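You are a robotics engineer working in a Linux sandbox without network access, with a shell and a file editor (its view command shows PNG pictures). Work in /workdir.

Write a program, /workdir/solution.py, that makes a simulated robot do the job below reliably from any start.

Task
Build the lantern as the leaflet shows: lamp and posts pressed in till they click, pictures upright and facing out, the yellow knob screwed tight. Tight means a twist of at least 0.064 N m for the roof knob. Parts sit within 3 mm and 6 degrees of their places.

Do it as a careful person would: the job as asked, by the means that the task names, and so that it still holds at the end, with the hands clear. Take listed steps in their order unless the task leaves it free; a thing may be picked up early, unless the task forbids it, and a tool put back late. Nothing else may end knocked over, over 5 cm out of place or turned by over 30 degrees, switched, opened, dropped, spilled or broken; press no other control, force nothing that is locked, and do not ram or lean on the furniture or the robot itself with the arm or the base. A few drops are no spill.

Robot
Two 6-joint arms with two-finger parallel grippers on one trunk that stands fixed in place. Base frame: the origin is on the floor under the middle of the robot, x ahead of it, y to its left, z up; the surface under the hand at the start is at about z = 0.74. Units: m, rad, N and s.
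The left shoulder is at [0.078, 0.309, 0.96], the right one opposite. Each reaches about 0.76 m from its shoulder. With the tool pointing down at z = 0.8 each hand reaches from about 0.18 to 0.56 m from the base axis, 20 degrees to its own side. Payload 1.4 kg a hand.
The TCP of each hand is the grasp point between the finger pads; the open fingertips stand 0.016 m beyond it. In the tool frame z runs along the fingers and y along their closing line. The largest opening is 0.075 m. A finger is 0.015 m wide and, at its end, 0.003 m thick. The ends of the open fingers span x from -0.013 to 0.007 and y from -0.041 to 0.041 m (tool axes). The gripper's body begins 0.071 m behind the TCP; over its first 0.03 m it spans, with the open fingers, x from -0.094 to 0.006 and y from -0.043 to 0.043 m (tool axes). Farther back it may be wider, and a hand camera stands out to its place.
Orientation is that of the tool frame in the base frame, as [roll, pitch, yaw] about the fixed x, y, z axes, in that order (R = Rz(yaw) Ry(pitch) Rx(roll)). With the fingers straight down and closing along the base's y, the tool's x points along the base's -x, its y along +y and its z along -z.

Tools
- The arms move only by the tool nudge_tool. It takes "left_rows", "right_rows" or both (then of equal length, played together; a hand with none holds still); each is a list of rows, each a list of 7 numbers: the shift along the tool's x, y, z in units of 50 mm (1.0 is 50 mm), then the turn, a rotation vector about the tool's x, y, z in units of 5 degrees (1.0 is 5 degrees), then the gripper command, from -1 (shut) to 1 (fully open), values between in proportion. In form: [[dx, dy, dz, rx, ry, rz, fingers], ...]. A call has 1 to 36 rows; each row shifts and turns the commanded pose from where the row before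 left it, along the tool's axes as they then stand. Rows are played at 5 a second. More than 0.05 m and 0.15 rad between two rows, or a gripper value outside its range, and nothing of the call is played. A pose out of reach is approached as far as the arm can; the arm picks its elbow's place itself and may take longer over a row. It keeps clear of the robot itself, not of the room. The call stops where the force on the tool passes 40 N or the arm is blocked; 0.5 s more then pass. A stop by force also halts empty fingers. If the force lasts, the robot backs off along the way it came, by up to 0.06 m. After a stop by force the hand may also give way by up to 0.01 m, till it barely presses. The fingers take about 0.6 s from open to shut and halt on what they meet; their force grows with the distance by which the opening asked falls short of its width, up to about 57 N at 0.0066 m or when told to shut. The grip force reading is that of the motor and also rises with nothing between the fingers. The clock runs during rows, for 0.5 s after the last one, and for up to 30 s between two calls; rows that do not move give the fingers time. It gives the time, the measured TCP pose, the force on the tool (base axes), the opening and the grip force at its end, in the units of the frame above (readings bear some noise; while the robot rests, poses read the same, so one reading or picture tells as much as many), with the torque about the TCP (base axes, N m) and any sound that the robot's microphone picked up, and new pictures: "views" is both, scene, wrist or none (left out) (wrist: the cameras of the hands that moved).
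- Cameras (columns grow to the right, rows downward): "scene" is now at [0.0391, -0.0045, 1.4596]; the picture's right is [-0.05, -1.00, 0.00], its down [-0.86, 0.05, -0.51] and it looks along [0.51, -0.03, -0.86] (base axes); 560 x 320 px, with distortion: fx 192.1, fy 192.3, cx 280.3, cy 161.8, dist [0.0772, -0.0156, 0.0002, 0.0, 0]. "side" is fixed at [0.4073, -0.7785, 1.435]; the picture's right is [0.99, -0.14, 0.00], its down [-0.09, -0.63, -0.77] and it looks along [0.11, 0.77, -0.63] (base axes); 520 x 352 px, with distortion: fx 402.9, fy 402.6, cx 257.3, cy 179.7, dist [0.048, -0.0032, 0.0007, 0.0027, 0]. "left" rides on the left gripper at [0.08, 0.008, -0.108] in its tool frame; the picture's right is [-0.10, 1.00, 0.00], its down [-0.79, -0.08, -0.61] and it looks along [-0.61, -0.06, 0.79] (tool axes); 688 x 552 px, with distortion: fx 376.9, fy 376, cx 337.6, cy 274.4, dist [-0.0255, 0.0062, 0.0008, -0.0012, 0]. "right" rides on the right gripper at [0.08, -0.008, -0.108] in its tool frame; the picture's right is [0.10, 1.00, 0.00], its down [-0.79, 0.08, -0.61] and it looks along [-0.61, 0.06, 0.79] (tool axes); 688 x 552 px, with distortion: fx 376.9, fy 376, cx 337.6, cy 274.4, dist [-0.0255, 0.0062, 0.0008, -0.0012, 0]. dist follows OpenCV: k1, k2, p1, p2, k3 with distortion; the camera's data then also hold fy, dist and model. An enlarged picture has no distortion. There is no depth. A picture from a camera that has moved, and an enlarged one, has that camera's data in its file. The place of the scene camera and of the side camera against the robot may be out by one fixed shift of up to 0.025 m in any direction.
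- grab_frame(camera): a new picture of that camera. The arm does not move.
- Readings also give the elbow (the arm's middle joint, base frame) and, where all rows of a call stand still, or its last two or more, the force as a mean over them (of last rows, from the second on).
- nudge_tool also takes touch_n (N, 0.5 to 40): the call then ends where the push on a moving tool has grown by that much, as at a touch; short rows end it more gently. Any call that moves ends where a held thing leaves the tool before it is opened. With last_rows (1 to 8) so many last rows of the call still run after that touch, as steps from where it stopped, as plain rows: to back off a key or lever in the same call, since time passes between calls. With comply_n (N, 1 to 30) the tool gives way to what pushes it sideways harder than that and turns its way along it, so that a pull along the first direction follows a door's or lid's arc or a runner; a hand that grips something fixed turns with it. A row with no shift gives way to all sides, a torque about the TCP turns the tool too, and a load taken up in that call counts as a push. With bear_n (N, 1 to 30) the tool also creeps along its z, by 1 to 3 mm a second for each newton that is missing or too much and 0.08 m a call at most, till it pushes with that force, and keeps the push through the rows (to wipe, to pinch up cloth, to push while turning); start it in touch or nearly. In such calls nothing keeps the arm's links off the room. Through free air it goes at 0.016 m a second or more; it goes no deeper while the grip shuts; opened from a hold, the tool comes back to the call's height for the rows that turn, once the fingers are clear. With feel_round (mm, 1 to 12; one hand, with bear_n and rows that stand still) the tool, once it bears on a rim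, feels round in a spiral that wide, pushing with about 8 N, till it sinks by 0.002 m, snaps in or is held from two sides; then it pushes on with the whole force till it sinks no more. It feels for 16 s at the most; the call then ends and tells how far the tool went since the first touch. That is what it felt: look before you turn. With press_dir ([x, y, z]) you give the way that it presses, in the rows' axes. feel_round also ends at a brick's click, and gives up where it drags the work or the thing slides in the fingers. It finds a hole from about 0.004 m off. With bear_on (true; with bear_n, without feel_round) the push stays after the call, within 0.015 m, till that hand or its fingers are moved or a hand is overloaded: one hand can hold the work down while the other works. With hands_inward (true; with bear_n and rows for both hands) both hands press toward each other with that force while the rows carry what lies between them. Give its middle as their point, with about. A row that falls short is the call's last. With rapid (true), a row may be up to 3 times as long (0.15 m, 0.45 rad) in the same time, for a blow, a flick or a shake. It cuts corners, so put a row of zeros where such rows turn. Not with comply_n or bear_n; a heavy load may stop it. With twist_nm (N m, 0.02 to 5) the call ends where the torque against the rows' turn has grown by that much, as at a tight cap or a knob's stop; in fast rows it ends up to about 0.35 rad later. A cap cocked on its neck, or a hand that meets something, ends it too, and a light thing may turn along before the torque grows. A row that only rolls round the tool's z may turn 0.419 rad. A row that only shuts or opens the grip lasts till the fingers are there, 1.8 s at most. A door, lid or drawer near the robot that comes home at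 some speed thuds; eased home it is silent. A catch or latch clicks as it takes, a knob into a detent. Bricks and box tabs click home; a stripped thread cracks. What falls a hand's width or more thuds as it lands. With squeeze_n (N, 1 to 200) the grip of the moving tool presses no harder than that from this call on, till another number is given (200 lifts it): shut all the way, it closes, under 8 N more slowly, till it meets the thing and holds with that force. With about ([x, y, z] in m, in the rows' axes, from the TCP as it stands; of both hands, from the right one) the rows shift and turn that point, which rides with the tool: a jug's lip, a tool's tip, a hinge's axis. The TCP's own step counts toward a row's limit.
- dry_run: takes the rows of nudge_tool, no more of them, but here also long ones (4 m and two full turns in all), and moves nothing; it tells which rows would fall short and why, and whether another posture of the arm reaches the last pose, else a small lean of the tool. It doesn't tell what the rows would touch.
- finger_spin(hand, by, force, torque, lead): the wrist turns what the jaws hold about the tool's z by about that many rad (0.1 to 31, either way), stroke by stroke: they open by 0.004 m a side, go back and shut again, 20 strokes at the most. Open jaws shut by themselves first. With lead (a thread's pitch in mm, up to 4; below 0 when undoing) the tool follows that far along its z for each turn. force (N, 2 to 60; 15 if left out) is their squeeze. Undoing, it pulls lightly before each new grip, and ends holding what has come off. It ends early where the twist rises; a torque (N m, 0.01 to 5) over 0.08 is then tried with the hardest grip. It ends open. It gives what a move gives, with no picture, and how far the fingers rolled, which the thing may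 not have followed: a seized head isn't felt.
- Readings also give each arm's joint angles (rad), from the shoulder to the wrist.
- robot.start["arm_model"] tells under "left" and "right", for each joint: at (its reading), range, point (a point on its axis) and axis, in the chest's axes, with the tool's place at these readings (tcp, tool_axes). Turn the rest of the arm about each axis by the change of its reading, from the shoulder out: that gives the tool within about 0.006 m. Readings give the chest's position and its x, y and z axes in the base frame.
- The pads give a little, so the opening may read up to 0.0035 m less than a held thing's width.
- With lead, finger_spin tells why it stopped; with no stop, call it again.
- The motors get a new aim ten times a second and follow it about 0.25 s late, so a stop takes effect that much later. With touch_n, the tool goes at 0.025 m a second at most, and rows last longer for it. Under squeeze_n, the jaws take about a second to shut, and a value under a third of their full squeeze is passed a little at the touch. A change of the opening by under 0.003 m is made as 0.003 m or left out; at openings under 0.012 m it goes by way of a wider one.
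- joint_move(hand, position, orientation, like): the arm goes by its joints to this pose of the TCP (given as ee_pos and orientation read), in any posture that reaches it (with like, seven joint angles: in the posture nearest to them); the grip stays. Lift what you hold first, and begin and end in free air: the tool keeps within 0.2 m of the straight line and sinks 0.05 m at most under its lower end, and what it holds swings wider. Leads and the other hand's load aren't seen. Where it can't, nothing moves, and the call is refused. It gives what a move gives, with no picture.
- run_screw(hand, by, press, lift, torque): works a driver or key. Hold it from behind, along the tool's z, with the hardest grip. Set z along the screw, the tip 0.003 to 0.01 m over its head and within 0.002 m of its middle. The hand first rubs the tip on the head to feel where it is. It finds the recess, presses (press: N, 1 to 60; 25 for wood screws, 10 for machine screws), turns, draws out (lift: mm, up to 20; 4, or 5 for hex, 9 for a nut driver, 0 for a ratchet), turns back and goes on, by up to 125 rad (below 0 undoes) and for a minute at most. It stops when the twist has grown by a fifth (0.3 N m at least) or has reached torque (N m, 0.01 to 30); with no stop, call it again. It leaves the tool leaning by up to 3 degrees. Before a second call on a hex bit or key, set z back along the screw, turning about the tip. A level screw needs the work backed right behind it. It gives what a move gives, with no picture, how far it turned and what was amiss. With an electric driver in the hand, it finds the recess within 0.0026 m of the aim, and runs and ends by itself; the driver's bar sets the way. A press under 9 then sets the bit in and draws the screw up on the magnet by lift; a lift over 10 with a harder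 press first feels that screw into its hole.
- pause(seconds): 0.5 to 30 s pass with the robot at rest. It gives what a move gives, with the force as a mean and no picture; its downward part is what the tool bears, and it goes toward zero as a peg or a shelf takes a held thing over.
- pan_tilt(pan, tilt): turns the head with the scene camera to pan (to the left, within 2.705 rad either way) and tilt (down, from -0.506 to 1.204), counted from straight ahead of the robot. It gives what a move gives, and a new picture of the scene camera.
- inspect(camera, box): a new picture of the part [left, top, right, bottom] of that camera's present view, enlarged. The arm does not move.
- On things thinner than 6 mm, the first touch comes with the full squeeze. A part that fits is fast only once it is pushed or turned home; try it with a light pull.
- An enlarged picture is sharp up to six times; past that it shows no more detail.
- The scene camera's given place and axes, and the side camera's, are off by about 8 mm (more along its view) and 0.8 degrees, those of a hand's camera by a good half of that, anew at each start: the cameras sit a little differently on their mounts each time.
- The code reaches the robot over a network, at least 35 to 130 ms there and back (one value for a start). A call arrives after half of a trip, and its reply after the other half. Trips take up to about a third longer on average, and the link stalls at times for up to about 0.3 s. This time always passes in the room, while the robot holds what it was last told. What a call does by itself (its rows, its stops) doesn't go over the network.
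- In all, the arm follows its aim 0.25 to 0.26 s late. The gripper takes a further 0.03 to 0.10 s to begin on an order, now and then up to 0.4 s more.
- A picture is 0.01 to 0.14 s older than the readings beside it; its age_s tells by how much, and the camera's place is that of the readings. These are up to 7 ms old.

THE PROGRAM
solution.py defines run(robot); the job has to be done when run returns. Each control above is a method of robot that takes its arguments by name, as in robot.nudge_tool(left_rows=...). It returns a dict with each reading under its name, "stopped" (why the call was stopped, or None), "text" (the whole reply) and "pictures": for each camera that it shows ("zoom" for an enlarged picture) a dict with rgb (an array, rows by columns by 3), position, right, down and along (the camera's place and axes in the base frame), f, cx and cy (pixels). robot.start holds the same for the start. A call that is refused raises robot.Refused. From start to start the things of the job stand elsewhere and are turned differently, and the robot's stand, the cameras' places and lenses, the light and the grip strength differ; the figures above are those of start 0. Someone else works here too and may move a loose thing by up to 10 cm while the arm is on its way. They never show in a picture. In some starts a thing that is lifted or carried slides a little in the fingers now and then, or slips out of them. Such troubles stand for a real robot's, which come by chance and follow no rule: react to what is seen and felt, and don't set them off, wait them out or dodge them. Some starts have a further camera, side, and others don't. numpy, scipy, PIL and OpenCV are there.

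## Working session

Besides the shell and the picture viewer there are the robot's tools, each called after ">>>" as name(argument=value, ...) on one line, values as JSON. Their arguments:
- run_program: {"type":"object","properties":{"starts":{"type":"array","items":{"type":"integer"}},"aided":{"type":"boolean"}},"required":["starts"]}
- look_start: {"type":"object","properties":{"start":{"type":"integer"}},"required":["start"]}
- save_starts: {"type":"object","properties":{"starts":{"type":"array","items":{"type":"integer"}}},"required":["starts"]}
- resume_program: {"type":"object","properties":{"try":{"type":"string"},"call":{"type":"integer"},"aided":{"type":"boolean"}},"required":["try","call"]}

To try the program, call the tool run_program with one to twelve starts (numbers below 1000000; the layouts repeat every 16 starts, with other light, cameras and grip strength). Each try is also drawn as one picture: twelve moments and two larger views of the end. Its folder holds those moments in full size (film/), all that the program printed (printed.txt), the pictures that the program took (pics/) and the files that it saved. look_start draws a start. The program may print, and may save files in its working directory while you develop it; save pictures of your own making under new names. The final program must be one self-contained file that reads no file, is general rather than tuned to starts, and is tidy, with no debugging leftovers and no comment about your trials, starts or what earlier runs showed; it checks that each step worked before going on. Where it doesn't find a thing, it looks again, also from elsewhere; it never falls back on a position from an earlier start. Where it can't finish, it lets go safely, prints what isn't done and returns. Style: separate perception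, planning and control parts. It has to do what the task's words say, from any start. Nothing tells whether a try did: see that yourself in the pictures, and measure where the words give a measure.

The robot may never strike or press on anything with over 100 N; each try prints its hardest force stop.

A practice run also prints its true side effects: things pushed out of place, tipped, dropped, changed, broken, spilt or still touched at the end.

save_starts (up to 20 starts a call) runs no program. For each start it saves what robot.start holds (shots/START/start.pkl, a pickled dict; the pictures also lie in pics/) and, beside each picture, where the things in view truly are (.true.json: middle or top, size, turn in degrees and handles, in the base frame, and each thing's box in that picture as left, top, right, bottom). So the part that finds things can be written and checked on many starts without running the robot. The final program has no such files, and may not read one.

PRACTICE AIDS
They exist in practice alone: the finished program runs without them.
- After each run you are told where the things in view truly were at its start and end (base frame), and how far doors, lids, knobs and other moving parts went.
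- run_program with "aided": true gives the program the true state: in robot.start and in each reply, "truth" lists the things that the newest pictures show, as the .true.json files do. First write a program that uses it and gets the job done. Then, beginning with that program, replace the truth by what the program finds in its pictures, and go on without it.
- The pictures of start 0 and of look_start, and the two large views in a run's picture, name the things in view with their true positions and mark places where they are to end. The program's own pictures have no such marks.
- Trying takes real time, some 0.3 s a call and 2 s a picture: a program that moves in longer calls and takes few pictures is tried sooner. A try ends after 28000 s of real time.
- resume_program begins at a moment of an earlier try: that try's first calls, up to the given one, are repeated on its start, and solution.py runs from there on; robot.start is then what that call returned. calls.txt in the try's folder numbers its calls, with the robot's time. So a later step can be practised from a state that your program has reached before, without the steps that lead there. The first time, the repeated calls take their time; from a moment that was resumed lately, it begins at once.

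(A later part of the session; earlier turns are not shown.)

```bash
cd /workdir && cat src/d_vision.py src/e_world.py
```

```text
# ---------------------------------------------------------------- perception: pictures

def ramp(v, zero, one):
    return np.clip((v - zero) / (one - zero), 0, 1)


def likeness(rgb, paint):
    """How much each colour looks like the paint, from 0 to 1."""
    r, g, b = (rgb[..., k] + 1.5 for k in range(3))
    if paint == 'red':
        plain = ramp(g / r - 0.6 * np.clip((b - g) / r + 0.1, 0, 0.4), 0.48, 0.36)
        shiny = ramp(g / r, 0.78, 0.68) * ramp((g - b) / np.maximum(r - b, 1), 0.28, 0.15)
        return np.maximum(plain, 0.3 * shiny) * ramp(r, 10, 22) * ramp(b / r, 1.1, 0.9)
    if paint in ('brown', 'hole'):
        plain = ramp(g / r, 0.74, 0.66) * ramp(b / g, 0.35, 0.5)
        shiny = ramp(g / r, 0.94, 0.88) * ramp(b / g, 0.62, 0.7) * ramp(r, 205, 175)
        return np.maximum(plain, 0.3 * shiny) * ramp(g / r, 0.38, 0.48) * ramp(b / g, 1.05, 0.92)
    if paint == 'yellow':
        return ramp(b / g, 0.52, 0.38) * ramp(g / r, 0.55, 0.66) * ramp(g / r, 1.1, 0.98)
    if paint == 'teal':
        return ramp(r / g, 0.8, 0.55) * ramp(b / g, 0.55, 0.7) * ramp(b / g, 1.3, 1.15)
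    if paint == 'wood':
        return ramp(b / r, 0.68, 0.62) * ramp(b / r, 0.3, 0.38) * ramp(g / r, 0.6, 0.68) * ramp(r, 60, 90)
    if paint == 'pale':
        return ramp(b / r, 0.64, 0.76) * ramp(r, 70, 100)
    if paint == 'grey':
        return ramp(b / r, 0.72, 0.88) * ramp(b / r, 1.45, 1.3) * ramp(r, 30, 50)
    if paint == 'dark':
        return ramp(r, 115, 85) * ramp(b / r, 0.48, 0.6) * ramp(g / r, 0.66, 0.74) * ramp(g / r, 1.7, 1.4)
    return ramp(np.maximum(r, g), 150, 50)


class View:
    """A picture without distortion, and its camera's pose as read."""

    def __init__(self, camera, picture):
        self.camera = camera
        rgb = np.asarray(picture['rgb'], np.uint8)
        self.f, self.centre = picture['f'], np.array([picture['cx'], picture['cy']]) - 0.5
        self.size = np.array(rgb.shape[1::-1])
        if 'dist' in picture:
            lens, ideal = ([[self.f, 0, self.centre[0]], [0, fy, self.centre[1]], [0, 0, 1]]
                           for fy in (picture['fy'], self.f))
            maps = cv2.initUndistortRectifyMap(np.array(lens), np.array(picture['dist'], float), None,
                                               np.array(ideal), rgb.shape[1::-1], cv2.CV_32FC1)
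            rgb = cv2.remap(rgb, *maps, cv2.INTER_CUBIC, borderMode=cv2.BORDER_REPLICATE)
        self.rgb = rgb
        axes = np.array([picture['right'], picture['down'], picture['along']]).T
        self.pose = pose(picture['position'], Rotation.from_matrix(axes).as_matrix())
        self.blurs = {}

    def blurred(self, sigma):
        key = round(np.log2(sigma) * 2) / 2
        if key not in self.blurs:
            self.blurs[key] = cv2.GaussianBlur(self.rgb.astype(np.float32), (0, 0), 2 ** key)
        return self.blurs[key]

    def project(self, points):
        points = np.asarray(points)
        return self.f * points[..., :2] / np.maximum(points[..., 2:], 1e-3) + self.centre

    def rays(self, pixels):
        flat = (np.asarray(pixels, float) - self.centre) / self.f
        return np.concatenate([flat, np.ones_like(flat[..., :1])], -1)

    def holds(self, pixels, margin=3):
        return ((pixels > margin) & (pixels < self.size - 1 - margin)).all(-1)

    def colours(self, pixels, sigma=0.7):
        at = np.asarray(pixels, np.float32).reshape(len(pixels), -1, 2)
        values = cv2.remap(self.blurred(sigma), at[..., 0], at[..., 1], cv2.INTER_LINEAR,
                           borderMode=cv2.BORDER_REPLICATE)
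        return values.reshape(np.shape(pixels)[:-1] + (3,))


# ---------------------------------------------------------------- perception: fitting shapes to edges

class EdgeMatch:
    """A shape's visible edge samples, each paired with an edge in the picture."""

    def __init__(self, view, shape, T, reach, covers=(), creases=True):
        index, outline = shape.visible_edges(T)
        points = apply(T, shape.points[index])
        keep = view.holds(view.project(points)) & (points[:, 2] > 0.02) & (outline | creases)
        for other, place, grow in covers:
            keep[keep] = ~other.hides(place, points[keep], grow)
        index, outline, points = index[keep], outline[keep], points[keep]
        self.view, self.local, self.outline = view, shape.points[index], outline
        self.paints = shape.paints[index]
        self.weight = np.zeros(len(index))
        self.normal = self.found = np.zeros((len(index), 2))
        if len(index):
            pixels = view.project(points)
            along = unit(view.project(points + 1e-4 * shape.tangents[index] @ T[:3, :3].T) - pixels)
            outward = (shape.first + shape.second)[index]
            outward = np.where((self.paints == 'hole')[:, None], shape.second[index], outward)
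            outward = view.project(points + 1e-4 * outward @ T[:3, :3].T) - pixels
            normal = along[:, ::-1] * (1, -1)
            self.normal = normal * np.where((normal * outward).sum(1) < 0, -1, 1)[:, None]
            self.found = pixels + self.normal * (self.search(pixels, along, reach)[:, None] if reach else 0)

    def search(self, pixels, along, reach):
        """Offset of the likeliest colour step along each normal; sets the weights."""
        step = max(1.0, reach / 12)
        half = int(np.ceil(reach / step)) + 3
        offsets = np.arange(-half, half + 1) * step
        line = pixels[:, None] + offsets[None, :, None] * self.normal[:, None]
        colour = sum(self.view.colours(line + s * step * along[:, None], 0.7 * step) for s in (-1.5, 0, 1.5)) / 3
        slope = np.linalg.norm(colour[:, 2:] - colour[:, :-2], axis=2)
        before, here, after = slope[:, 1:-3], slope[:, 2:-2], slope[:, 3:-1]
        inner, outer = colour[:, 1:-5], colour[:, 5:-1]
        score = np.zeros_like(here)
        for paint in set(self.paints):
            rows = self.paints == paint
            a, b = likeness(inner[rows], paint), likeness(outer[rows], paint)
            if paint == 'hole':
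                score[rows] = (0.3 + 0.7 * a) * ramp(outer[rows][..., 0] / (inner[rows][..., 0] + 1), 0.85, 0.6)
            elif paint == 'black':
                darker = ramp(inner[rows][..., 0] / (outer[rows][..., 0] + 1), 0.92, 0.75)
                score[rows] = ramp(a, 0, 0.3) * darker * self.outline[rows, None]
            else:
                alike = 0.3 if reach < 5 or paint == 'pale' else 0.0
                score[rows] = np.where(self.outline[rows, None], a * (1 - (1 - alike) * b), 0.6 * np.sqrt(a * b))
        score *= ramp(here, 2.5, 12) * here / (here + 8) * ((here >= before) & (here > after))
        best = (score * np.exp(-0.7 * (offsets[3:-3] / reach) ** 2)).argmax(1)
        pick = np.arange(len(best)), best
        self.weight = np.where(score[pick] > 0.06, score[pick], 0) * np.where(self.paints == 'hole', 3, 1)
        bend = np.minimum(before[pick] - 2 * here[pick] + after[pick], -1e-6)
        return offsets[3:-3][best] + step * np.clip(0.5 * (before[pick] - after[pick]) / bend, -0.5, 0.5)

    def errors(self, T):
        """Distances in pixels from the found edges, and their slopes for a twist of the shape."""
        points = apply(T, self.local)
        error = ((self.view.project(points) - self.found) * self.normal).sum(1)
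        depth = points[:, 2:]
        g = np.c_[self.normal, -(self.normal * points[:, :2] / depth).sum(1)] * self.view.f / depth @ T[:3, :3]
        return error, np.c_[g, np.cross(self.local, g)]


class Fit:
    """Pose of a shape in a camera's frame, refined from a guess with the given covariance."""

    def __init__(self, view, shape, guess, covariance, reach, covers=(), start=None):
        prior = np.linalg.inv(covariance)
        T = guess if start is None else start
        reaches = [max(reach, 3.0)]
        while reaches[-1] > 3.0:
            reaches.append(max(3.0, reaches[-1] * 0.6))
        for radius in reaches + [2.0]:
            match = EdgeMatch(view, shape, T, radius, covers, creases=radius < 5)
            for scale in np.array([1.0, 0.7, 0.45, 0.3]) * radius:
                error, J = match.errors(T)
                weight = match.weight / (1 + (error / scale) ** 2) ** 2 / max(1.0, radius / 3) ** 2
                pull = J.T @ (weight * error) + prior @ twist(inv(guess) @ T)
                T = T @ untwist(-np.linalg.solve((J.T * weight) @ J + prior, pull))
        error, J = match.errors(T)
        # Blur and rounded edges shift a whole outline in or out, so that much is left open.
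        swell = weight * match.outline
        slack = 1 / (swell.sum() + 1 / (0.3 + 0.06 * MM * view.f / T[2, 3]) ** 2)
        self.information = (J.T * weight) @ J - np.outer(J.T @ swell, J.T @ swell) * slack
        self.slope = J.T @ (weight * error) - J.T @ swell * (swell @ error) * slack
        self.pose, self.match = T, match
        self.agree = (match.weight > 0) & (abs(error) < 1.2)
        self.count = int(self.agree.sum())
        self.share = self.agree[match.outline].sum() / max(1, match.outline.sum())
        self.merit = self.share * (match.outline.sum() / max(1, shape.visible_edges(T)[1].sum())) ** 0.4


def in_line(shape, T, other, place, slack):
    """Whether two shapes can overlap as the camera sees them."""
    a, b = apply(T, shape.middle), apply(place, other.middle)
    if norm(b) < 1.2 * other.radius:
        return True
    return norm(unit(a) - unit(b)) < 1.2 * ((shape.radius + slack) / norm(a) + other.radius / norm(b))


def slide(view, shape, guesses, reach, covers=()):
    """The best of the guesses after sliding each across the picture by up to reach pixels."""
    size = shape.radius / guesses[0][2, 3] * view.f
    step = float(np.clip(min(reach / 14, size / 12), 1, 8))
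    colour = cv2.resize(view.rgb.astype(np.float32), None, fx=1 / step, fy=1 / step, interpolation=cv2.INTER_AREA)
    n = int(np.ceil(reach / step))
    maps = {}
    for paint in set(shape.paints):
        value = likeness(colour, paint)
        if paint == 'hole':
            value = 2.5 * np.clip(colour[..., 0], 20, 70) / 50
        maps[paint] = np.pad(cv2.GaussianBlur(value.astype(np.float32), (0, 0), 0.8), n + 3, 'edge')
    dy, dx = np.mgrid[-n:n + 1, -n:n + 1]
    best = (-1.0, guesses[0])
    whole = shape.visible_edges(guesses[0])[1].sum()
    for T in guesses:
        match = EdgeMatch(view, shape, T, 0, covers, creases=False)
        pixels = (match.found + 0.5) / step - 0.5
        score = np.zeros(dx.shape, np.float32)
        for sign in (1, -1):
            for (x, y), paint in zip((pixels - sign * 1.5 * match.normal + 3).round().astype(int), match.paints):
                score += sign * maps[paint][y:y + 2 * n + 1, x:x + 2 * n + 1]
        score *= np.exp(-0.25 * (dx * dx + dy * dy) / n ** 2) / (len(pixels) + 0.5 * whole)
        k = np.unravel_index(score.argmax(), score.shape)
        if score[k] > best[0]:
            depth = apply(T, shape.middle)[2]
            best = (float(score[k]), pose(np.array([dx[k], dy[k], 0]) * step * depth / view.f) @ T)
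    return best


# ---------------------------------------------------------------- perception: where everything is

UNKNOWNS = 180
SPOTS = np.array([[(x / 100, y / 100, TABLE) for y in range(-75, 76)] for x in range(12, 81)])


class Frame:
    """A pose, and how a small twist of it depends on the unknowns."""

    def __init__(self, T, J=None):
        self.T, self.J = T, np.zeros((6, UNKNOWNS)) if J is None else J

    def __matmul__(self, other):
        other = other if isinstance(other, Frame) else Frame(other)
        return Frame(self.T @ other.T, adjoint(inv(other.T)) @ self.J + other.J)

    def inverse(self):
        return Frame(inv(self.T), -adjoint(self.T) @ self.J)


class Belief:
    """One Kalman filter over the poses of all things and the errors of the arms and cameras."""

    def __init__(self):
        self.P = np.zeros((UNKNOWNS, UNKNOWNS))
        self.owners = []

    def enrol(self, owner, sigma):
        first = self.owners[-1].index.stop if self.owners else 0
        owner.index = slice(first, first + len(sigma))
        self.owners.append(owner)
        self.loosen(owner.index, np.diag(sigma))

    def loosen(self, index, root):
        self.P[index, index] += root @ root.T

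    def rewrite(self, index, J):
        """Makes some unknowns a linear function of all."""
        self.P[index] = J @ self.P
        self.P[:, index] = self.P @ J.T

    def covariance(self, frame):
        return frame.J @ self.P @ frame.J.T

    def surprise(self, H, residual, noise):
        return float(residual @ np.linalg.solve(H @ self.P @ H.T + noise, residual))

    def update(self, H, residual, noise):
        gain = np.linalg.solve(H @ self.P @ H.T + noise, H @ self.P).T
        keep = np.eye(UNKNOWNS) - gain @ H
        self.P = keep @ self.P @ keep.T + gain @ noise @ gain.T
        for owner in self.owners:
            owner.correct(gain[owner.index] @ residual)

    def pin(self, frame, target, sigma):
        """Takes in that a frame is known to stand at the target."""
        self.update(frame.J, twist(inv(frame.T) @ target), np.diag(sigma ** 2))


class Body:
    """Something rigid that stands in the room or rides on a parent."""

    def __init__(self, belief, local, sigma, parent=None, kind=None):
        self.belief, self.local, self.parent, self.kind = belief, local, parent, kind
        self.known = False
        belief.enrol(self, sigma)

    def correct(self, step):
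        self.local = self.local @ untwist(step)

    @property
    def T(self):
        return self.local if self.parent is None else self.parent.T @ self.local

    @property
    def middle(self):
        return apply(self.T, self.kind.shape.middle)

    def frame(self, seen_from=None):
        frame = Frame(self.local, np.eye(UNKNOWNS)[self.index])
        frame = frame if self.parent is None else self.parent.frame() @ frame
        return frame if seen_from is None else seen_from.frame().inverse() @ frame

    def put(self, frame, parent=None):
        self.local, self.parent = frame.T, parent
        self.belief.rewrite(self.index, frame.J)

    def attach(self, parent):
        self.put(self.frame(parent), parent)

    def loosen(self, sigma, axes):
        """Allows that it has moved by about sigma along and about the given axes."""
        self.belief.loosen(self.index, adjoint(inv(self.T) @ axes) * sigma)

    def rides_on(self, other):
        return self.parent is other or isinstance(self.parent, Body) and self.parent.rides_on(other)

    def rest(self):
        """Takes in that it lies on the table in the nearest of its ways."""
        T = self.T
        way = min(self.kind.rests, key=lambda way: abs(tilt_of(way) - tilt_of(T)))
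        on_side = tilt_of(way) > 0.2
        heading = T[:3, 2] if on_side else T[:3, 0]
        level = turn(EZ * angle_about(EZ, way[:3, 2 if on_side else 0], heading))
        pivot = apply(inv(way), way[2, 3] * EZ)
        grip = pose(pivot, rot(cross(EZ, T[:3, :3].T @ (level @ way)[:3, 2])).T @ T[:3, :3].T @ level[:3, :3])
        target = pose([*apply(T, pivot)[:2], TABLE + way[2, 3]], level)
        sigma = spread((500, 500, 0.5), (90, 2, 90)) if on_side else spread((500, 500, 0.2), (0.15, 0.15, 90))
        self.belief.pin(self.frame() @ grip, target, sigma)


class Hand:
    """Where a hand truly is, given its motors' angles: zero errors, sag, play and a wandering rest."""

    OFFSET = np.array([20, 25, 25, 45, 35, 45]) * 1e-3
    SAG = np.array([0, 30, 40, 80, 80, 50]) * 1e-3
    PLAY = np.array([2.5, 1, 1, 3, 4, 4]) * 1e-3
    WANDER = np.array([1, 1, 1.5, 3, 3, 3]) * 1e-3

    def __init__(self, belief, side, chain):
        self.belief, self.side, self.chain = belief, side, chain
        self.foot = Body(belief, pose(chain.foot), spread(6, 1.2))
        self.errors = np.zeros((4, 6))
        belief.enrol(self, np.r_[self.OFFSET, self.SAG, self.PLAY, self.WANDER])
        self.q, self.way, self.width = chain.at, np.zeros(6), 0.075
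        self.T = self.forward(self.q)

    def correct(self, step):
        self.errors += step.reshape(4, 6)
        self.T = self.forward(self.q)

    def causes(self, q):
        T, points, axes = self.chain.links(q)
        levers = cross(axes.T, (apply(T, (-0.044, 0, -0.1)) - points).T)[2]
        return np.array([np.ones(6), levers, self.way, np.ones(6)])

    def bend(self, q):
        return (self.causes(q) * self.errors).sum(0)

    def stance(self):
        return self.foot.T @ pose(-self.chain.foot)

    def forward(self, q):
        return self.stance() @ self.chain.forward(q + self.bend(q))

    def inverse(self, T):
        """Motor angles that truly put the tool at T, or None."""
        q = self.chain.inverse(inv(self.stance()) @ T)
        return None if q is None else q - self.bend(q - self.errors[0])

    def jacobian(self, point):
        """How a point of the tool truly moves, and how the tool turns, with each joint."""
        q = self.q + self.bend(self.q)
        return np.kron(np.eye(2), self.foot.T[:3, :3]) @ self.chain.jacobian(q, apply(self.chain.forward(q), point))

    def frame(self):
        causes = self.causes(self.q)
        q = self.q + self.bend(self.q)
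        T = self.chain.forward(q)
        slopes = np.kron(np.eye(2), T[:3, :3].T) @ self.chain.jacobian(q)
        J = np.zeros((6, UNKNOWNS))
        J[:, self.index] = np.tile(slopes, 4) * causes.ravel()
        return self.foot.frame() @ Frame(pose(-self.chain.foot) @ T, J)

    def arrive(self, q, way, width):
        travel = abs(q - self.q).max()
        change = (travel / 0.4 + 0.01) * (travel > 0.0015) + 0.15 * abs(way - self.way) ** 2
        keep = np.exp(-change)
        wander = slice(self.index.stop - 6, self.index.stop)
        self.belief.rewrite(wander, np.eye(UNKNOWNS)[wander] * keep[:, None])
        self.belief.loosen(wander, np.diag(self.WANDER * np.sqrt(1 - keep ** 2)))
        self.q, self.way, self.width = q, way, width
        self.T = self.forward(q)

    def limbs(self, q):
        """Poses of the tool and of the arm's three long links."""
        T, points, axes = self.chain.links(q + self.errors[0] + self.errors[3])
        along = unit(np.diff(points[1:5], axis=0))
        links = [pose(p, np.array([cross(axes[1], z), axes[1], z]).T) for p, z in zip(points[1:4], along)]
        return self.forward(q), [self.stance() @ link for link in links]

    def pieces(self):
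        T, links = self.limbs(self.q)
        return [(fingers(round(self.width / MM)), T), (PALM, T), (CAMERA_MOUNT, T)] + list(zip(LINKS, links))


class World:
    """The hands, the cameras and the things of the job."""

    def __init__(self, start):
        self.belief = Belief()
        chest = pose(start['chest position'], np.array(start['chest axes']).T)
        self.hands = {side: Hand(self.belief, side, Chain(start['arm_model'][side], chest))
                      for side in ('left', 'right')}
        self.cameras = {}
        self.elbow_room = np.zeros(SPOTS.shape[:2])
        self.things = []
        self.leaflet, self.base, self.roof, self.post_rack, self.panel_rack, self.stand, self.lamp, self.knob = map(
            self.add, (LEAFLET, BASE, ROOF, POST_RACK, PANEL_RACK, STAND, LAMP, KNOB))
        self.posts = [self.add(POST) for _ in range(4)]
        self.panels = [self.add(PANEL) for _ in range(4)]

    def add(self, kind):
        self.things.append(Body(self.belief, np.eye(4), np.zeros(6), kind=kind))
        return self.things[-1]

    def known(self):
        return [thing for thing in self.things if thing.known and getattr(thing.parent, 'known', True)]

    def with_riders(self, carrier):
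        return [thing for thing in self.known() if thing is carrier or thing.rides_on(carrier)]
```

```bash
cd /workdir && cat src/f_eyes.py
```

```text
# ---------------------------------------------------------------- perception: finding and measuring things

class Sighting:
    """A fit as a measurement of a thing's frame in a camera, for the Kalman filter."""

    def __init__(self, fit, shape):
        self.fit = fit
        middle = apply(fit.pose, shape.middle)
        ray = pose(middle, rot(unit(cross(EZ, middle)) * np.arccos(unit(middle)[2])))
        far = norm(middle) / MM
        floor = adjoint(inv(fit.pose) @ ray) * spread(0.05 + np.array([3e-4, 3e-4, 1.2e-3]) * far, 0.12)
        values, vectors = np.linalg.eigh(fit.information)
        firm = values > 1e-9 * values.max()
        self.rows = (vectors * np.sqrt(abs(values))).T[firm]
        self.rest = -(vectors.T @ fit.slope)[firm] / np.sqrt(values[firm])
        self.noise = np.eye(firm.sum()) + self.rows @ floor @ floor.T @ self.rows.T

    def terms(self, frame):
        return self.rows @ frame.J, self.rest - self.rows @ twist(inv(self.fit.pose) @ frame.T), self.noise


class Eyes:
    """Takes pictures and brings what they show into the world's belief."""

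    def __init__(self, robot, world):
        self.robot, self.world, self.belief = robot, world, world.belief
        self.lenses = {}
        self.table = None

    def picture(self, camera):
        self.lenses[camera] = View(camera, self.robot.grab_frame(camera=camera)['pictures'][camera])
        return self.lenses[camera]

    def close_up(self, camera, points, margin):
        """An enlarged picture of these points, or None if they are out of sight."""
        lens = self.lenses[camera]
        local = apply(inv(self.world.cameras[camera].T), points)
        local = np.vstack([local - (margin, margin, 0), local + (margin, margin, 0)])
        pixels = lens.project(local)
        if local[:, 2].min() < 0.01 or not lens.holds(pixels).any():
            return None
        low, high = np.clip(pixels.min(0), 0, lens.size), np.clip(pixels.max(0), 0, lens.size)
        finest = max(1 / 6, lens.f / local[:, 2].mean() / 7000)
        size = lens.size * np.clip(((high - low) / lens.size).max(), finest, 1)
        corner = np.clip((low + high - size) / 2, 0, lens.size - size)
        if size[0] > 0.85 * lens.size[0]:
            return self.picture(camera)
        box = np.r_[corner, corner + size].astype(int).tolist()
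        return View(camera, self.robot.inspect(camera=camera, box=box)['pictures']['zoom'])

    def look(self, camera, things, margin=8 * MM):
        """Measures these things in one enlarged picture; tells for each whether it was seen."""
        corners = np.vstack([apply(thing.T, thing.kind.bulk.corners) for thing in things])
        view = self.close_up(camera, corners, margin)
        return [view and self.measure(view, thing) for thing in things]

    def covers(self, view, thing):
        """What may hide a thing: shapes, their poses in the camera and a margin."""
        back = inv(self.world.cameras[view.camera].T)
        covers = [(other.kind.shape, back @ other.T, 0.5 * MM) for other in self.world.known() if other is not thing]
        for side, hand in self.world.hands.items():
            own = side == view.camera
            covers += [(shape, back @ T, (1.2 if own else 4) * MM) for shape, T in hand.pieces()[:2 if own else None]]
        return covers

    def fit(self, view, shape, guess, covariance, covers):
        """The best fit near a guess, searching as far as its covariance allows."""
        middle = apply(guess, shape.middle)
        scale = view.f / max(middle[2], 0.05)
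        lever = adjoint(pose(-middle) @ guess)[:2]
        doubt = 3 * np.sqrt(np.linalg.eigvalsh(lever @ covariance @ lever.T).max())
        swing = 2 * shape.radius * np.sqrt(min(covariance[3, 3], covariance[4, 4]) + 1e-4)
        loose = covariance + np.diag(spread(1, 1) ** 2)
        covers = [cover for cover in covers if in_line(shape, guess, *cover[:2], doubt + swing)]
        starts = [guess]
        if doubt > 3 * MM:
            starts.insert(0, slide(view, shape, [guess], min(doubt * scale, 220), covers)[1])
        reach = np.clip((min(doubt, 3 * MM) + min(swing, 3 * MM)) * scale, 4, 28)
        refine = partial(Fit, view, shape, guess, loose, covers=covers)
        fits = [refine(reach, start=start) for start in starts]
        fits += [refine(min(reach, 9), start=fit.pose) for fit in fits if fit.share < 0.9]
        best = max(fits, key=lambda fit: fit.count)
        depths = [refine(4.5, start=pose(unit(best.pose[:3, 3]) * step * MM) @ best.pose) for step in (-2.5, 2.5)]
        return max(depths + [best], key=lambda fit: fit.count + 3 * (fit is best))

    def take(self, sighting, frame, gate=45):
        """Puts a sighting of frame() into the belief unless it contradicts it."""
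        H, residual, noise = sighting.terms(frame())
        if self.belief.surprise(H, residual, noise) > gate:
            return False
        for blur in (400, 20):
            if residual @ np.linalg.solve(noise, residual) > 10 * blur:
                self.belief.update(H, residual, noise * blur)
                H, residual, noise = sighting.terms(frame())
        self.belief.update(H, residual, noise)
        return True

    def measure(self, view, thing, share=0.55):
        """Refines a thing's place from a picture; False if it is not there, None if that can't be told."""
        camera, shape = self.world.cameras[view.camera], thing.kind.shape
        seen = thing.frame(camera)
        corners = apply(seen.T, shape.corners)
        if corners[:, 2].min() < 0.01 or view.holds(view.project(corners)).mean() < 0.3:
            return None
        fit = self.fit(view, shape, seen.T, self.belief.covariance(seen), self.covers(view, thing))
        if fit.share < share or fit.count < 25:
            return None if fit.match.outline.sum() < 0.5 * shape.visible_edges(seen.T)[1].sum() else False
        sighting = Sighting(fit, shape)
        if self.take(sighting, lambda: thing.frame(camera)):
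            return True
        if fit.share < 0.8:
            return False
        thing.loosen(spread(2, 2), pose(thing.middle))
        return self.take(sighting, lambda: thing.frame(camera))

    def mount_head(self):
        """Turns the head to the table and finds the table's outline; returns the picture."""
        view = self.lenses['scene'] = View('scene', self.robot.pan_tilt(pan=0.0, tilt=1.0)['pictures']['scene'])
        self.world.cameras['scene'] = Body(self.belief, view.pose, spread(16, 0.8))
        wood = cv2.morphologyEx(self.wooden(view).astype(np.uint8), cv2.MORPH_OPEN, np.ones((5, 5)))
        labels = cv2.connectedComponents(wood)[1]
        largest = np.bincount(labels.ravel(), wood.ravel()).argmax()
        self.table = ConvexHull(SPOTS[labels == largest][:, :2]).equations
        return view

    def wooden(self, view):
        """Which of the spots show bare wood to the head camera."""
        pixels = view.project(apply(inv(self.world.cameras['scene'].T), SPOTS))
        return view.holds(pixels) & (likeness(view.colours(pixels), 'wood') > 0.4)

    def mount_wrist(self, side):
        """Finds how a camera sits on its hand from the outline of the open fingers."""
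        hand, view = self.world.hands[side], self.picture(side)
        if side not in self.world.cameras:
            self.world.cameras[side] = Body(self.belief, inv(hand.chain.forward(hand.q)) @ view.pose,
                                            spread(4.5, 0.4), hand)
        camera, shape = self.world.cameras[side], fingers(round(hand.width / MM))
        seen = camera.frame(hand).inverse()
        fit = self.fit(view, shape, seen.T, self.belief.covariance(seen), [(PALM, seen.T, 6 * MM)])
        return fit.share > 0.7 and self.take(Sighting(fit, shape), lambda: camera.frame(hand).inverse())

    def patches(self, view, kind, covers):
        """Spots on the table that show a kind's paint and belong to nothing else."""
        cell = 3 * MM
        x, y = np.mgrid[0.15:0.85:cell, -0.66:0.66:cell]
        spots = np.dstack([x, y, np.full(x.shape, TABLE + apply(kind.rests[0], kind.shape.middle)[2])])
        local = apply(inv(self.world.cameras[view.camera].T), spots)
        pixels = view.project(local)
        paint = likeness(view.colours(pixels), kind.paint) * view.holds(pixels)
        painted = paint > 0.3
        for shape, T, grow in covers:
            painted[painted] = ~shape.hides(T, 1.5 * local[painted], grow + 2 * MM)
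        narrow, wide = (cv2.GaussianBlur((paint * painted).astype(np.float32), (0, 0), size * kind.shape.radius / cell)
                        for size in (0.35, 0.9))
        inset = -(spots[..., :2] @ self.table[:, :2].T + self.table[:, 2]).max(-1)
        score = (narrow - wide) * (inset > 0.015)
        found = []
        while len(found) < 6 and score.max() > 0.03:
            peak = np.unravel_index(score.argmax(), score.shape)
            found.append(spots[peak])
            score[np.hypot(x - x[peak], y - y[peak]) < 1.2 * kind.shape.radius] = 0
        return found

    def guesses(self, view, kind, spot, step):
        """Poses in the camera of a thing that rests at a spot, for each of its ways and turns."""
        back = inv(self.world.cameras[view.camera].T)
        return [back @ pose([*spot[:2], TABLE]) @ turn(EZ * yaw * DEG) @ way for way in kind.rests
                for yaw in np.arange(0, 360 / (1 if tilt_of(way) > 0.2 else kind.sides), step)
                if kind is not LEAFLET or np.cos(yaw * DEG) > 0.5]

    def find(self, view, thing, kind=None):
        """Searches a picture for a thing that rests anywhere on the table."""
        kind, thing.known = kind or thing.kind, False
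        camera, shape = self.world.cameras[view.camera], kind.shape
        covers = self.covers(view, thing)
        rough, fits = [], []
        for spot in self.patches(view, kind, covers):
            guesses = self.guesses(view, kind, spot, 10 if shape.radius > 0.06 else 30)
            reach = (0.5 * shape.radius + 5 * MM) * view.f / guesses[0][2, 3]
            rough.append(slide(view, shape, guesses, reach, covers))
        for _, T in sorted(rough, key=lambda item: -item[0])[:3]:
            spot = apply(camera.T @ T, shape.middle)
            close = self.close_up(view.camera, apply(camera.T @ T, shape.corners), 15 * MM + 0.15 * shape.radius)
            if close is not None:
                fits.append(self.best_rest(close, kind, spot, covers))
                if fits[-1].merit > 0.7:
                    break
        fit = max(fits, key=lambda fit: fit.merit, default=None)
        if fit is None or fit.merit < 0.58:
            return False
        before = thing.T
        thing.put(camera.frame() @ fit.pose)
        thing.loosen(spread(30, 15), pose(thing.middle))
        self.take(Sighting(fit, shape), lambda: thing.frame(camera))
        thing.rest()
        if tilt_of(thing.T) < 0.2:
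            turned = yaw_of(thing.T) - yaw_of(before)
            thing.put(thing.frame() @ turn(EZ * (wrap(turned, 2 * np.pi / kind.sides) - turned)))
        thing.known = True
        return True

    def best_rest(self, view, kind, spot, covers):
        """The best fit among all the ways a thing can rest at a spot."""
        camera, shape = self.world.cameras[view.camera], kind.shape
        guesses = self.guesses(view, kind, spot, 6 if shape.radius > 0.06 else 15)
        scale = view.f / guesses[0][2, 3]
        covers = [cover for cover in covers if in_line(shape, guesses[0], *cover[:2], 0.03)]
        slid = sorted((slide(view, shape, [guess], (10 * MM + 0.15 * shape.radius) * scale, covers)
                       for guess in guesses), key=lambda item: -item[0])
        fits = []
        for (_, T), roll in product(slid[:4], (0, 30, 60) if kind is LAMP else (0,)):
            T = T @ turn(EZ * roll * DEG)
            seen = camera.frame().inverse() @ (camera.T @ T)
            level = adjoint(inv(camera.T @ T) @ pose(spot)) * spread((4, 4, 2), (2, 2, 8))
            covariance = self.belief.covariance(seen) + level @ level.T + np.diag(spread(0, (0, 0, 10)) ** 2)
            fit = Fit(view, shape, T, covariance, np.clip(0.12 * shape.radius * scale, 5, 14), covers)
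            fits.append(Fit(view, shape, T, covariance, 5, covers, fit.pose))
        return max(fits, key=lambda fit: fit.merit)

    def find_racked(self, view, rack, things):
        """Finds a full rack, and a thing in each of its slots."""
        if not self.find(view, rack, filled(rack.kind, things[0].kind)):
            return False
        for thing, slot in zip(things, rack.kind.slots):
            thing.put(Frame(slot), rack)
            thing.loosen(spread((0.5, 0.5, 0.3), 1), thing.T)
            thing.known = True
        return True

    def in_sight(self, camera, T, points, margin):
        """Which points a camera at T has in its picture, and which of them no thing hides."""
        local, lens = apply(inv(T), points), self.lenses[camera]
        inside = lens.holds(lens.project(local), 10)
        if camera != 'scene':
            inside &= local[:, 1] < -0.15 * local[:, 2]
        clear = inside.copy()
        for thing in self.world.known():
            clear[clear] = ~thing.kind.bulk.hides(inv(T) @ thing.T, local[clear], margin)
        return inside, clear

    def map_table(self, view):
        """Notes for each spot how far it is from the table's edge and from anything foreign."""
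        inside, clear = self.in_sight('scene', self.world.cameras['scene'].T, SPOTS.reshape(-1, 3), 12 * MM)
        table = (inside & (self.wooden(view).ravel() | ~clear)).reshape(SPOTS.shape[:2]).astype(np.uint8)
        self.world.elbow_room = cv2.distanceTransform(cv2.medianBlur(table, 3), cv2.DIST_L2, 5) * 0.01
```

```bash
cd /workdir && cat src/g_plan.py
```

```text
# ---------------------------------------------------------------- planning

class Setback(Exception):
    """A step went wrong in a way that may be put right by trying again."""


ROBOT_STAND = Shape([Solid(block((-150, 165), 860, (0, 900))), Solid(block((-100, 10), 100, (900, 1500)))])
LINK_SKINS = [link.skin(45 * MM) for link in LINKS]
APPROACH = 45 * MM
HOVER = 14 * MM
SITE_RADIUS = 0.1


def is_upright(T):
    return T[2, 2] > 0.8


class Space:
    """The room round one hand as it stands now."""

    def __init__(self, world, hand, without=()):
        self.hand = hand
        placed = [(thing.kind.bulk, thing.T) for thing in world.known() if thing not in without]
        placed += [piece for other in world.hands.values() if other is not hand for piece in other.pieces()]
        self.obstacles = [(shape, inv(T), apply(T, shape.middle)) for shape, T in placed + [(ROBOT_STAND, np.eye(4))]]
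        self.costs = {}

    def gaps(self, points, horizon=0.06):
        """How far each point is from the table and from all things."""
        gap = np.minimum(points[:, 2] - TABLE, horizon)
        for shape, back, middle in self.obstacles:
            near = ((points - middle) ** 2).sum(1) < (shape.radius + horizon) ** 2
            if near.any():
                gap[near] = np.minimum(gap[near], shape.distance(apply(back, points[near])))
        return gap

    def slack(self, q, opening, load=np.zeros((0, 3)), margin=2 * MM):
        """The arm's clearance as a share of what it needs, which grows away from the fingertips."""
        T, links = self.hand.limbs(q)
        skin = hand_skin(round(opening))
        arm = np.vstack([apply(link, points) for link, points in zip(links[1:], LINK_SKINS[1:])])
        need = margin + np.r_[0.045 * np.linalg.norm(skin - FINGER_END.mean(0), axis=1), np.zeros(len(load)),
                              np.full(len(arm), 12 * MM)]
        return float((self.gaps(np.vstack([apply(T, skin), apply(T, load), arm])) / need).min())

    def room(self, q):
        chain = self.hand.chain
        return -1.0 if q is None else min(chain.room(q), chain.room(q + self.hand.errors[0]) + 0.02)

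    def cost(self, T, opening, rise):
        """How awkward it is to work at T and to come down to it from that high; infinite if it can't be done."""
        key = T.tobytes(), opening, rise
        if key not in self.costs:
            postures = [self.hand.inverse(T), self.hand.inverse(raised(T, rise))]
            room = min(map(self.room, postures))
            slack = min(self.slack(q, opening) for q in postures) if room > 0.04 else 0
            self.costs[key] = 0.1 / room + 1 / slack ** 3 if slack > 0.95 else np.inf
        return self.costs[key]

    def lifted(self, q, height, inward=0.0):
        """A posture like q with the hand at least that high and drawn in that far."""
        chain = self.hand.chain
        p = chain.forward(q)[:3, 3]
        target = np.r_[p[:2] - inward * unit((p - chain.foot)[:2]), max(height, p[2])]
        for _ in range(8):
            miss = np.clip(target - chain.forward(q)[:3, 3], -0.05, 0.05)
            rows = chain.jacobian(q) * np.array([1, 1, 1, 0.1, 0.1, 0.1])[:, None]
            q = q + np.linalg.solve(rows.T @ rows + 1e-3 * np.eye(6), rows[:3].T @ miss)
            q = np.clip(q, chain.range[:, 0] + 0.12, chain.range[:, 1] - 0.12)
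        return q

    def route(self, start, goal, opening, load, margin):
        """Postures to pass on the way from start to goal."""
        ends = [(self.hand.forward(q), 0.8 * self.slack(q, opening, load, margin) - 0.1) for q in (start, goal)]

        def clear(a, b):
            steps = int(abs(b - a).max() / 0.04) + 2
            for s in np.random.default_rng(0).permutation(steps) + 1:
                q = a + (b - a) * s / steps
                T = self.hand.forward(q)
                need = min([1.0] + [slack + distance_between(T, end) / 0.05 for end, slack in ends])
                if self.slack(q, opening, load, margin) < need:
                    return False
            return True

        low = min(end[2, 3] for end, _ in ends)
        ways = [[]] + [[(start, low + rise, inward), (goal, low + rise, inward)]
                       for inward in (0, 0.08, 0.16) for rise in np.arange(0.03, 0.32, 0.04)]
        ways += [[(start, low + rise, 0), (start, low + rise, 0.12), (goal, low + rise, 0.12), (goal, low + rise, 0)]
                 for rise in np.arange(0.05, 0.36, 0.05)]
        for way in ways:
            path = [start] + [self.lifted(*via) for via in way] + [goal]
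            if all(clear(a, b) for a, b in zip(path, path[1:])):
                return path[1:]
        raise Setback('no free way for the %s arm' % self.hand.side)


def distance_between(A, B):
    step = twist(inv(A) @ B)
    return norm(step[:3]) + 0.1 * norm(step[3:])


@dataclass
class Grasp:
    """A tool pose that takes a part, the part's width there and how much wider the fingers open, in mm."""
    tool: np.ndarray
    width: float
    cost: float
    gape: float = 14


def tilted(closing, down, tilt):
    """Tool axes for a closing line; below zero tilt the camera's side is down."""
    z = rot(closing * tilt * DEG) @ down
    return np.array([cross(closing, z), closing, z]).T


def upright_grasps(kind, T):
    axis = T[:3, 2]
    for k, tilt in product(range(kind.sides), (-40, -30, -20, -10, 0, 10, 20)):
        R = tilted(T[:3, :3] @ rot(EZ * k * 2 * np.pi / kind.sides) @ EY, -axis, tilt)
        side = cross(axis, R[:, 1])
        aside = (8 + 0.4 * tilt) * MM * (kind is PANEL) - R @ PAD @ side
        p = T[:3, 3] + axis * (kind.floor * MM - (FINGER_END @ R.T @ axis).min()) + side * aside
        yield Grasp(pose(p, R), kind.width, abs(tilt - kind.tilt) / 40)


def lying_grasps(kind, T, tilts=(-52, -47, -35, -20, 0, 15, 30, 35)):
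    axis = T[:3, 2]
    across = unit(cross(EZ, axis))
    down = cross(across, axis)
    for sign, tilt in product((1, -1), tilts):
        R = tilted(sign * across, down, tilt)
        end = FINGER_END @ R.T
        p = T[:3, 3] + axis * (kind.floor * MM - (end @ axis).min()) + down * (kind.bite * MM - (end @ down).max())
        yield Grasp(pose(p, R), kind.width, abs(tilt) / 150)
        if kind.ends:
            low, high, past = kind.ends
            R = tilted(sign * axis, down, tilt)
            p = T[:3, 3] + (axis * (low + high) / 2 + R[:, 2] * past) * MM - R @ FINGER_END.mean(0)
            yield Grasp(pose(p, R), high - low, 0.8 + abs(tilt) / 150)


def cramped_grasps(kind, T):
    """Narrow and skewed grasps, good enough to get a lying part out of a tight spot."""
    for grasp in lying_grasps(kind, T, (-45, -30, -15, -7, 0, 7, 15, 30)):
        for bank, skew in product((-12, -6, 0, 6, 12), (-12, 0, 12)):
            yield Grasp(grasp.tool @ pose(PAD) @ turn(np.array([bank, 0, skew]) * DEG) @ pose(-PAD), grasp.width,
                        grasp.cost + (abs(bank) + abs(skew)) / 30, 8 + abs(skew) / 4)


def grasps(kind, T):
    return upright_grasps(kind, T) if is_upright(T) else lying_grasps(kind, T)


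def leans(kind, grasp):
    """A grasp, and for a panel also with the lean that its slot allows, which lengthens the reach."""
    return [replace(grasp, tool=grasp.tool @ turn(EX * lean * DEG), cost=grasp.cost + abs(lean) / 4)
            for lean in ((0, -4, 4) if kind is PANEL else (0,))]


def footing(T):
    """A part's frame without the roll that it has when it lies."""
    if is_upright(T):
        return T
    across = unit(cross(EZ, T[:3, 2]))
    return pose(T[:3, 3], np.array([cross(across, T[:3, 2]), across, T[:3, 2]]).T)


def squared_up(kind, hold):
    """How a part sits in the tool once the pads have centred and aligned it."""
    closing, middle = hold[1, :3], np.zeros(3)
    if kind.ends and abs(closing[2]) > 0.7:
        middle = EZ * np.mean(kind.ends[:2]) * MM
    normal = unit(closing * (1, 1, 0) if kind.ends and not middle.any() else closing.round())
    hold = pose(PAD) @ turn(cross(hold[:3, :3] @ normal, EY)) @ pose(-PAD) @ hold
    return pose(-EY * apply(hold, middle)[1]) @ hold


def setting(kind, goal, hold):
    """The tool pose that brings a held part to its goal; the knob may be let go leaning, as it rights itself."""
    tool = goal @ inv(hold)
    if kind is KNOB and is_upright(goal):
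        tilt = angle_about(tool[:3, 1], -EZ, tool[:3, 2])
        lean = np.clip(np.clip(tilt, -47 * DEG, 30 * DEG) - tilt, -14 * DEG, 14 * DEG)
        pivot = pose(goal[:3, 3])
        tool = raised(pivot @ turn(tool[:3, 1] * lean) @ inv(pivot) @ tool, abs(lean) * kind.width / 2 * MM)
    return tool


@dataclass
class Move:
    """One hand takes a part by a grasp and brings it to a goal."""
    cost: float = np.inf
    hand: Hand = None
    grasp: Grasp = None
    goal: np.ndarray = None
    final: bool = True


def cheapest(moves):
    return min(moves, key=lambda move: move.cost, default=Move())


class Transfer:
    """Plans how to bring a part to one of its goals with a single grasp."""

    def __init__(self, spaces, kind, goals, rise=0.0):
        self.spaces, self.kind, self.goals, self.rise = spaces, kind, goals, max(rise + HOVER, 30 * MM)
        self.endings = {}

    def ending(self, space, hold, width):
        """The best goal for a part held that way."""
        tools = [(setting(self.kind, goal, hold), goal) for goal in self.goals]
        return cheapest(Move(space.cost(tool, width + 10, self.rise), space.hand, None, goal)
                        for tool, goal in tools if tool[2, 2] < -0.45)

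    def direct(self, T, options=grasps):
        best = Move()
        for space, plain in product(self.spaces, options(self.kind, T)):
            hold = inv(plain.tool) @ T
            key = space, (hold.round(3) + 0.0).tobytes()
            for grasp in leans(self.kind, plain):
                if key in self.endings and self.endings[key].cost + grasp.cost >= best.cost:
                    continue
                cost = grasp.cost + space.cost(grasp.tool, grasp.width + grasp.gape, APPROACH)
                if cost < best.cost:
                    if key not in self.endings:
                        self.endings[key] = self.ending(space, hold, grasp.width)
                    end = self.endings[key]
                    best = cheapest([best, replace(end, cost=end.cost + cost, grasp=grasp)])
        return best


class Planner:
    """Chooses grasps, resting places, viewpoints and the building site."""

    def __init__(self, world):
        self.world = world
        self.site = None

    def free_spots(self, load, radius, count=10):
        """Well spread, roomy spots on the table that one of the arms reaches with ease."""
        grid = SPOTS[self.world.elbow_room > max(0.06, radius - 0.01)]
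        gap = np.full(len(grid), radius + 0.08)
        for thing in self.world.known():
            if thing not in load:
                gap = np.minimum(gap, flat_distance(grid, thing))
        if self.site is not None:
            gap = np.minimum(gap, np.linalg.norm(grid - self.site, axis=1) - SITE_RADIUS)
        reach = np.min([abs(np.linalg.norm((grid - hand.chain.foot)[:, :2], axis=1) - 0.35)
                        for hand in self.world.hands.values()], axis=0)
        merit = np.where(gap > radius + 15 * MM, gap - 0.4 * reach - 0.15 * grid[:, 1] ** 2, -np.inf)
        spots = []
        while len(spots) < count and np.isfinite(merit).any():
            spots.append(grid[merit.argmax()])
            merit[np.linalg.norm(grid - spots[-1], axis=1) < 0.075] = -np.inf
        return spots

    def resting_places(self, thing, way=None, turns=12):
        """Poses on the free table for a part that rests in the given way, or as it does now."""
        if way is None:
            way = pose([*-thing.middle[:2], -TABLE]) @ thing.T
        radius = np.linalg.norm(apply(way, thing.kind.bulk.corners)[:, :2], axis=1).max()
        return [pose(spot) @ turn(EZ * k * 2 * np.pi / turns) @ way
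                for spot in self.free_spots([thing], radius) for k in range(turns)]

    def spaces(self, thing):
        return [Space(self.world, hand, self.world.with_riders(thing)) for hand in self.world.hands.values()]

    def first_of_two(self, thing, onward):
        """The best direct move, or the first of two with a rest on the table between them."""
        best = onward.direct(thing.T)
        if best.cost > 4 and thing.parent is None:
            stages = [(onward.direct(T).cost, T) for T in self.resting_places(thing)]
            for cost, T in sorted(stages, key=lambda stage: stage[0]):
                if cost + 2.5 >= best.cost:
                    break
                first = Transfer(onward.spaces, thing.kind, [T]).direct(thing.T)
                best = cheapest([best, replace(first, cost=first.cost + cost + 0.5, final=False)])
        return best

    def next_move(self, thing, goals, rise=0.0):
        """The first move of the best way to one of the goals."""
        spaces, kind = self.spaces(thing), thing.kind
        onward = Transfer(spaces, kind, goals, rise)
        best = self.first_of_two(thing, onward)
        if best.cost > 6 and kind is LAMP and not is_upright(thing.T):
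            stages = [T for T in self.resting_places(thing, at(0, 0, LAMP.depth)) if onward.direct(T).cost < 3]
            detour = self.first_of_two(thing, Transfer(spaces, kind, stages))
            best = cheapest([best, replace(detour, cost=detour.cost + 3, final=False)])
        if not np.isfinite(best.cost) and not is_upright(thing.T):
            anywhere = Transfer(spaces, kind, self.resting_places(thing, turns=6))
            best = replace(anywhere.direct(thing.T, cramped_grasps), final=False)
        if not np.isfinite(best.cost):
            raise Setback('no way to bring the %s to its place' % kind.name)
        return best

    def nearest_hand(self, point):
        return min(self.world.hands.values(), key=lambda hand: norm(hand.chain.foot - point))

    def choose_site(self):
        """Where to build: near enough to the arm that lifts panels over the posts, and clear of the racks."""
        world = self.world
        grid = SPOTS[world.elbow_room > 0.065]
        to_panels, to_posts = (np.linalg.norm((grid - self.nearest_hand(rack.middle).chain.foot)[:, :2], axis=1)
                               for rack in (world.panel_rack, world.post_rack))
        cost = ((to_panels - 0.305) / 0.02) ** 2 + (np.maximum(to_posts - 0.44, 0) / 0.04) ** 2
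        for thing in (world.leaflet, world.post_rack, world.panel_rack, world.stand):
            if thing.known:
                wanted = SITE_RADIUS + (0.01 if thing is world.stand else 0.04)
                cost += (np.maximum(wanted - flat_distance(grid, thing), 0) / 0.015) ** 2
        cost += (np.maximum(0.09 - world.elbow_room[world.elbow_room > 0.065], 0) / 0.015) ** 2
        self.site = grid[cost.argmin()]

    def viewpoints(self, hand, point, margin, ranges=(0.24, 0.32, 0.42)):
        """Free postures from which the hand's camera sees a point above its fingertips."""
        space, mount = Space(self.world, hand), self.world.cameras[hand.side].local
        bearing = np.arctan2(*(point - hand.chain.foot)[1::-1])
        postures = []
        for yaw, tilt, bank in product((-80, -40, 0, 40, 80), (5, 25, 45, 60), (-20, 0, 20)):
            R = rot(EZ * bearing) @ rot(-EY * tilt * DEG) @ rot(EX * bank * DEG) @ rot(EZ * yaw * DEG) @ DOWN
            for far in ranges:
                q = hand.inverse(pose(point - R @ apply(mount, far * unit([0, -0.36, 1])), R))
                if space.room(q) > 0.15 and space.slack(q, 75, margin=margin) > 1:
                    postures.append(q)
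                    break
        return postures


DOWN = np.diag([-1.0, 1.0, -1.0])


def flat_distance(points, thing):
    """Distance of points from a thing's outline on the table."""
    edges = ConvexHull(apply(thing.T, thing.kind.bulk.corners)[:, :2]).equations
    return (points[..., :2] @ edges[:, :2].T + edges[:, 2]).max(-1)


def parking(hand, bearing=None):
    """The tool pose in which a hand waits: drawn in, high and swung to its own side."""
    bearing = np.sign(hand.chain.foot[1]) * 45 * DEG if bearing is None else bearing
    return pose([*hand.chain.foot[:2], 0], rot(EZ * bearing)) @ pose([0.25, 0, 1.02], rot(-EY * 15 * DEG) @ DOWN)


def post_seats():
    return [at(a * CORNER, b * CORNER, 0) for a, b in ((1, 1), (-1, 1), (-1, -1), (1, -1))]


def panel_seats():
    """A panel's picture faces along its y, so outward in these seats."""
    return [quarter @ at(0, CORNER, 0) for quarter in QUARTERS]


ROOF_SEAT = at(0, 0, POST_HEIGHT - SKIRT)
KNOB_SEAT = at(0, 0, BOSS)
```

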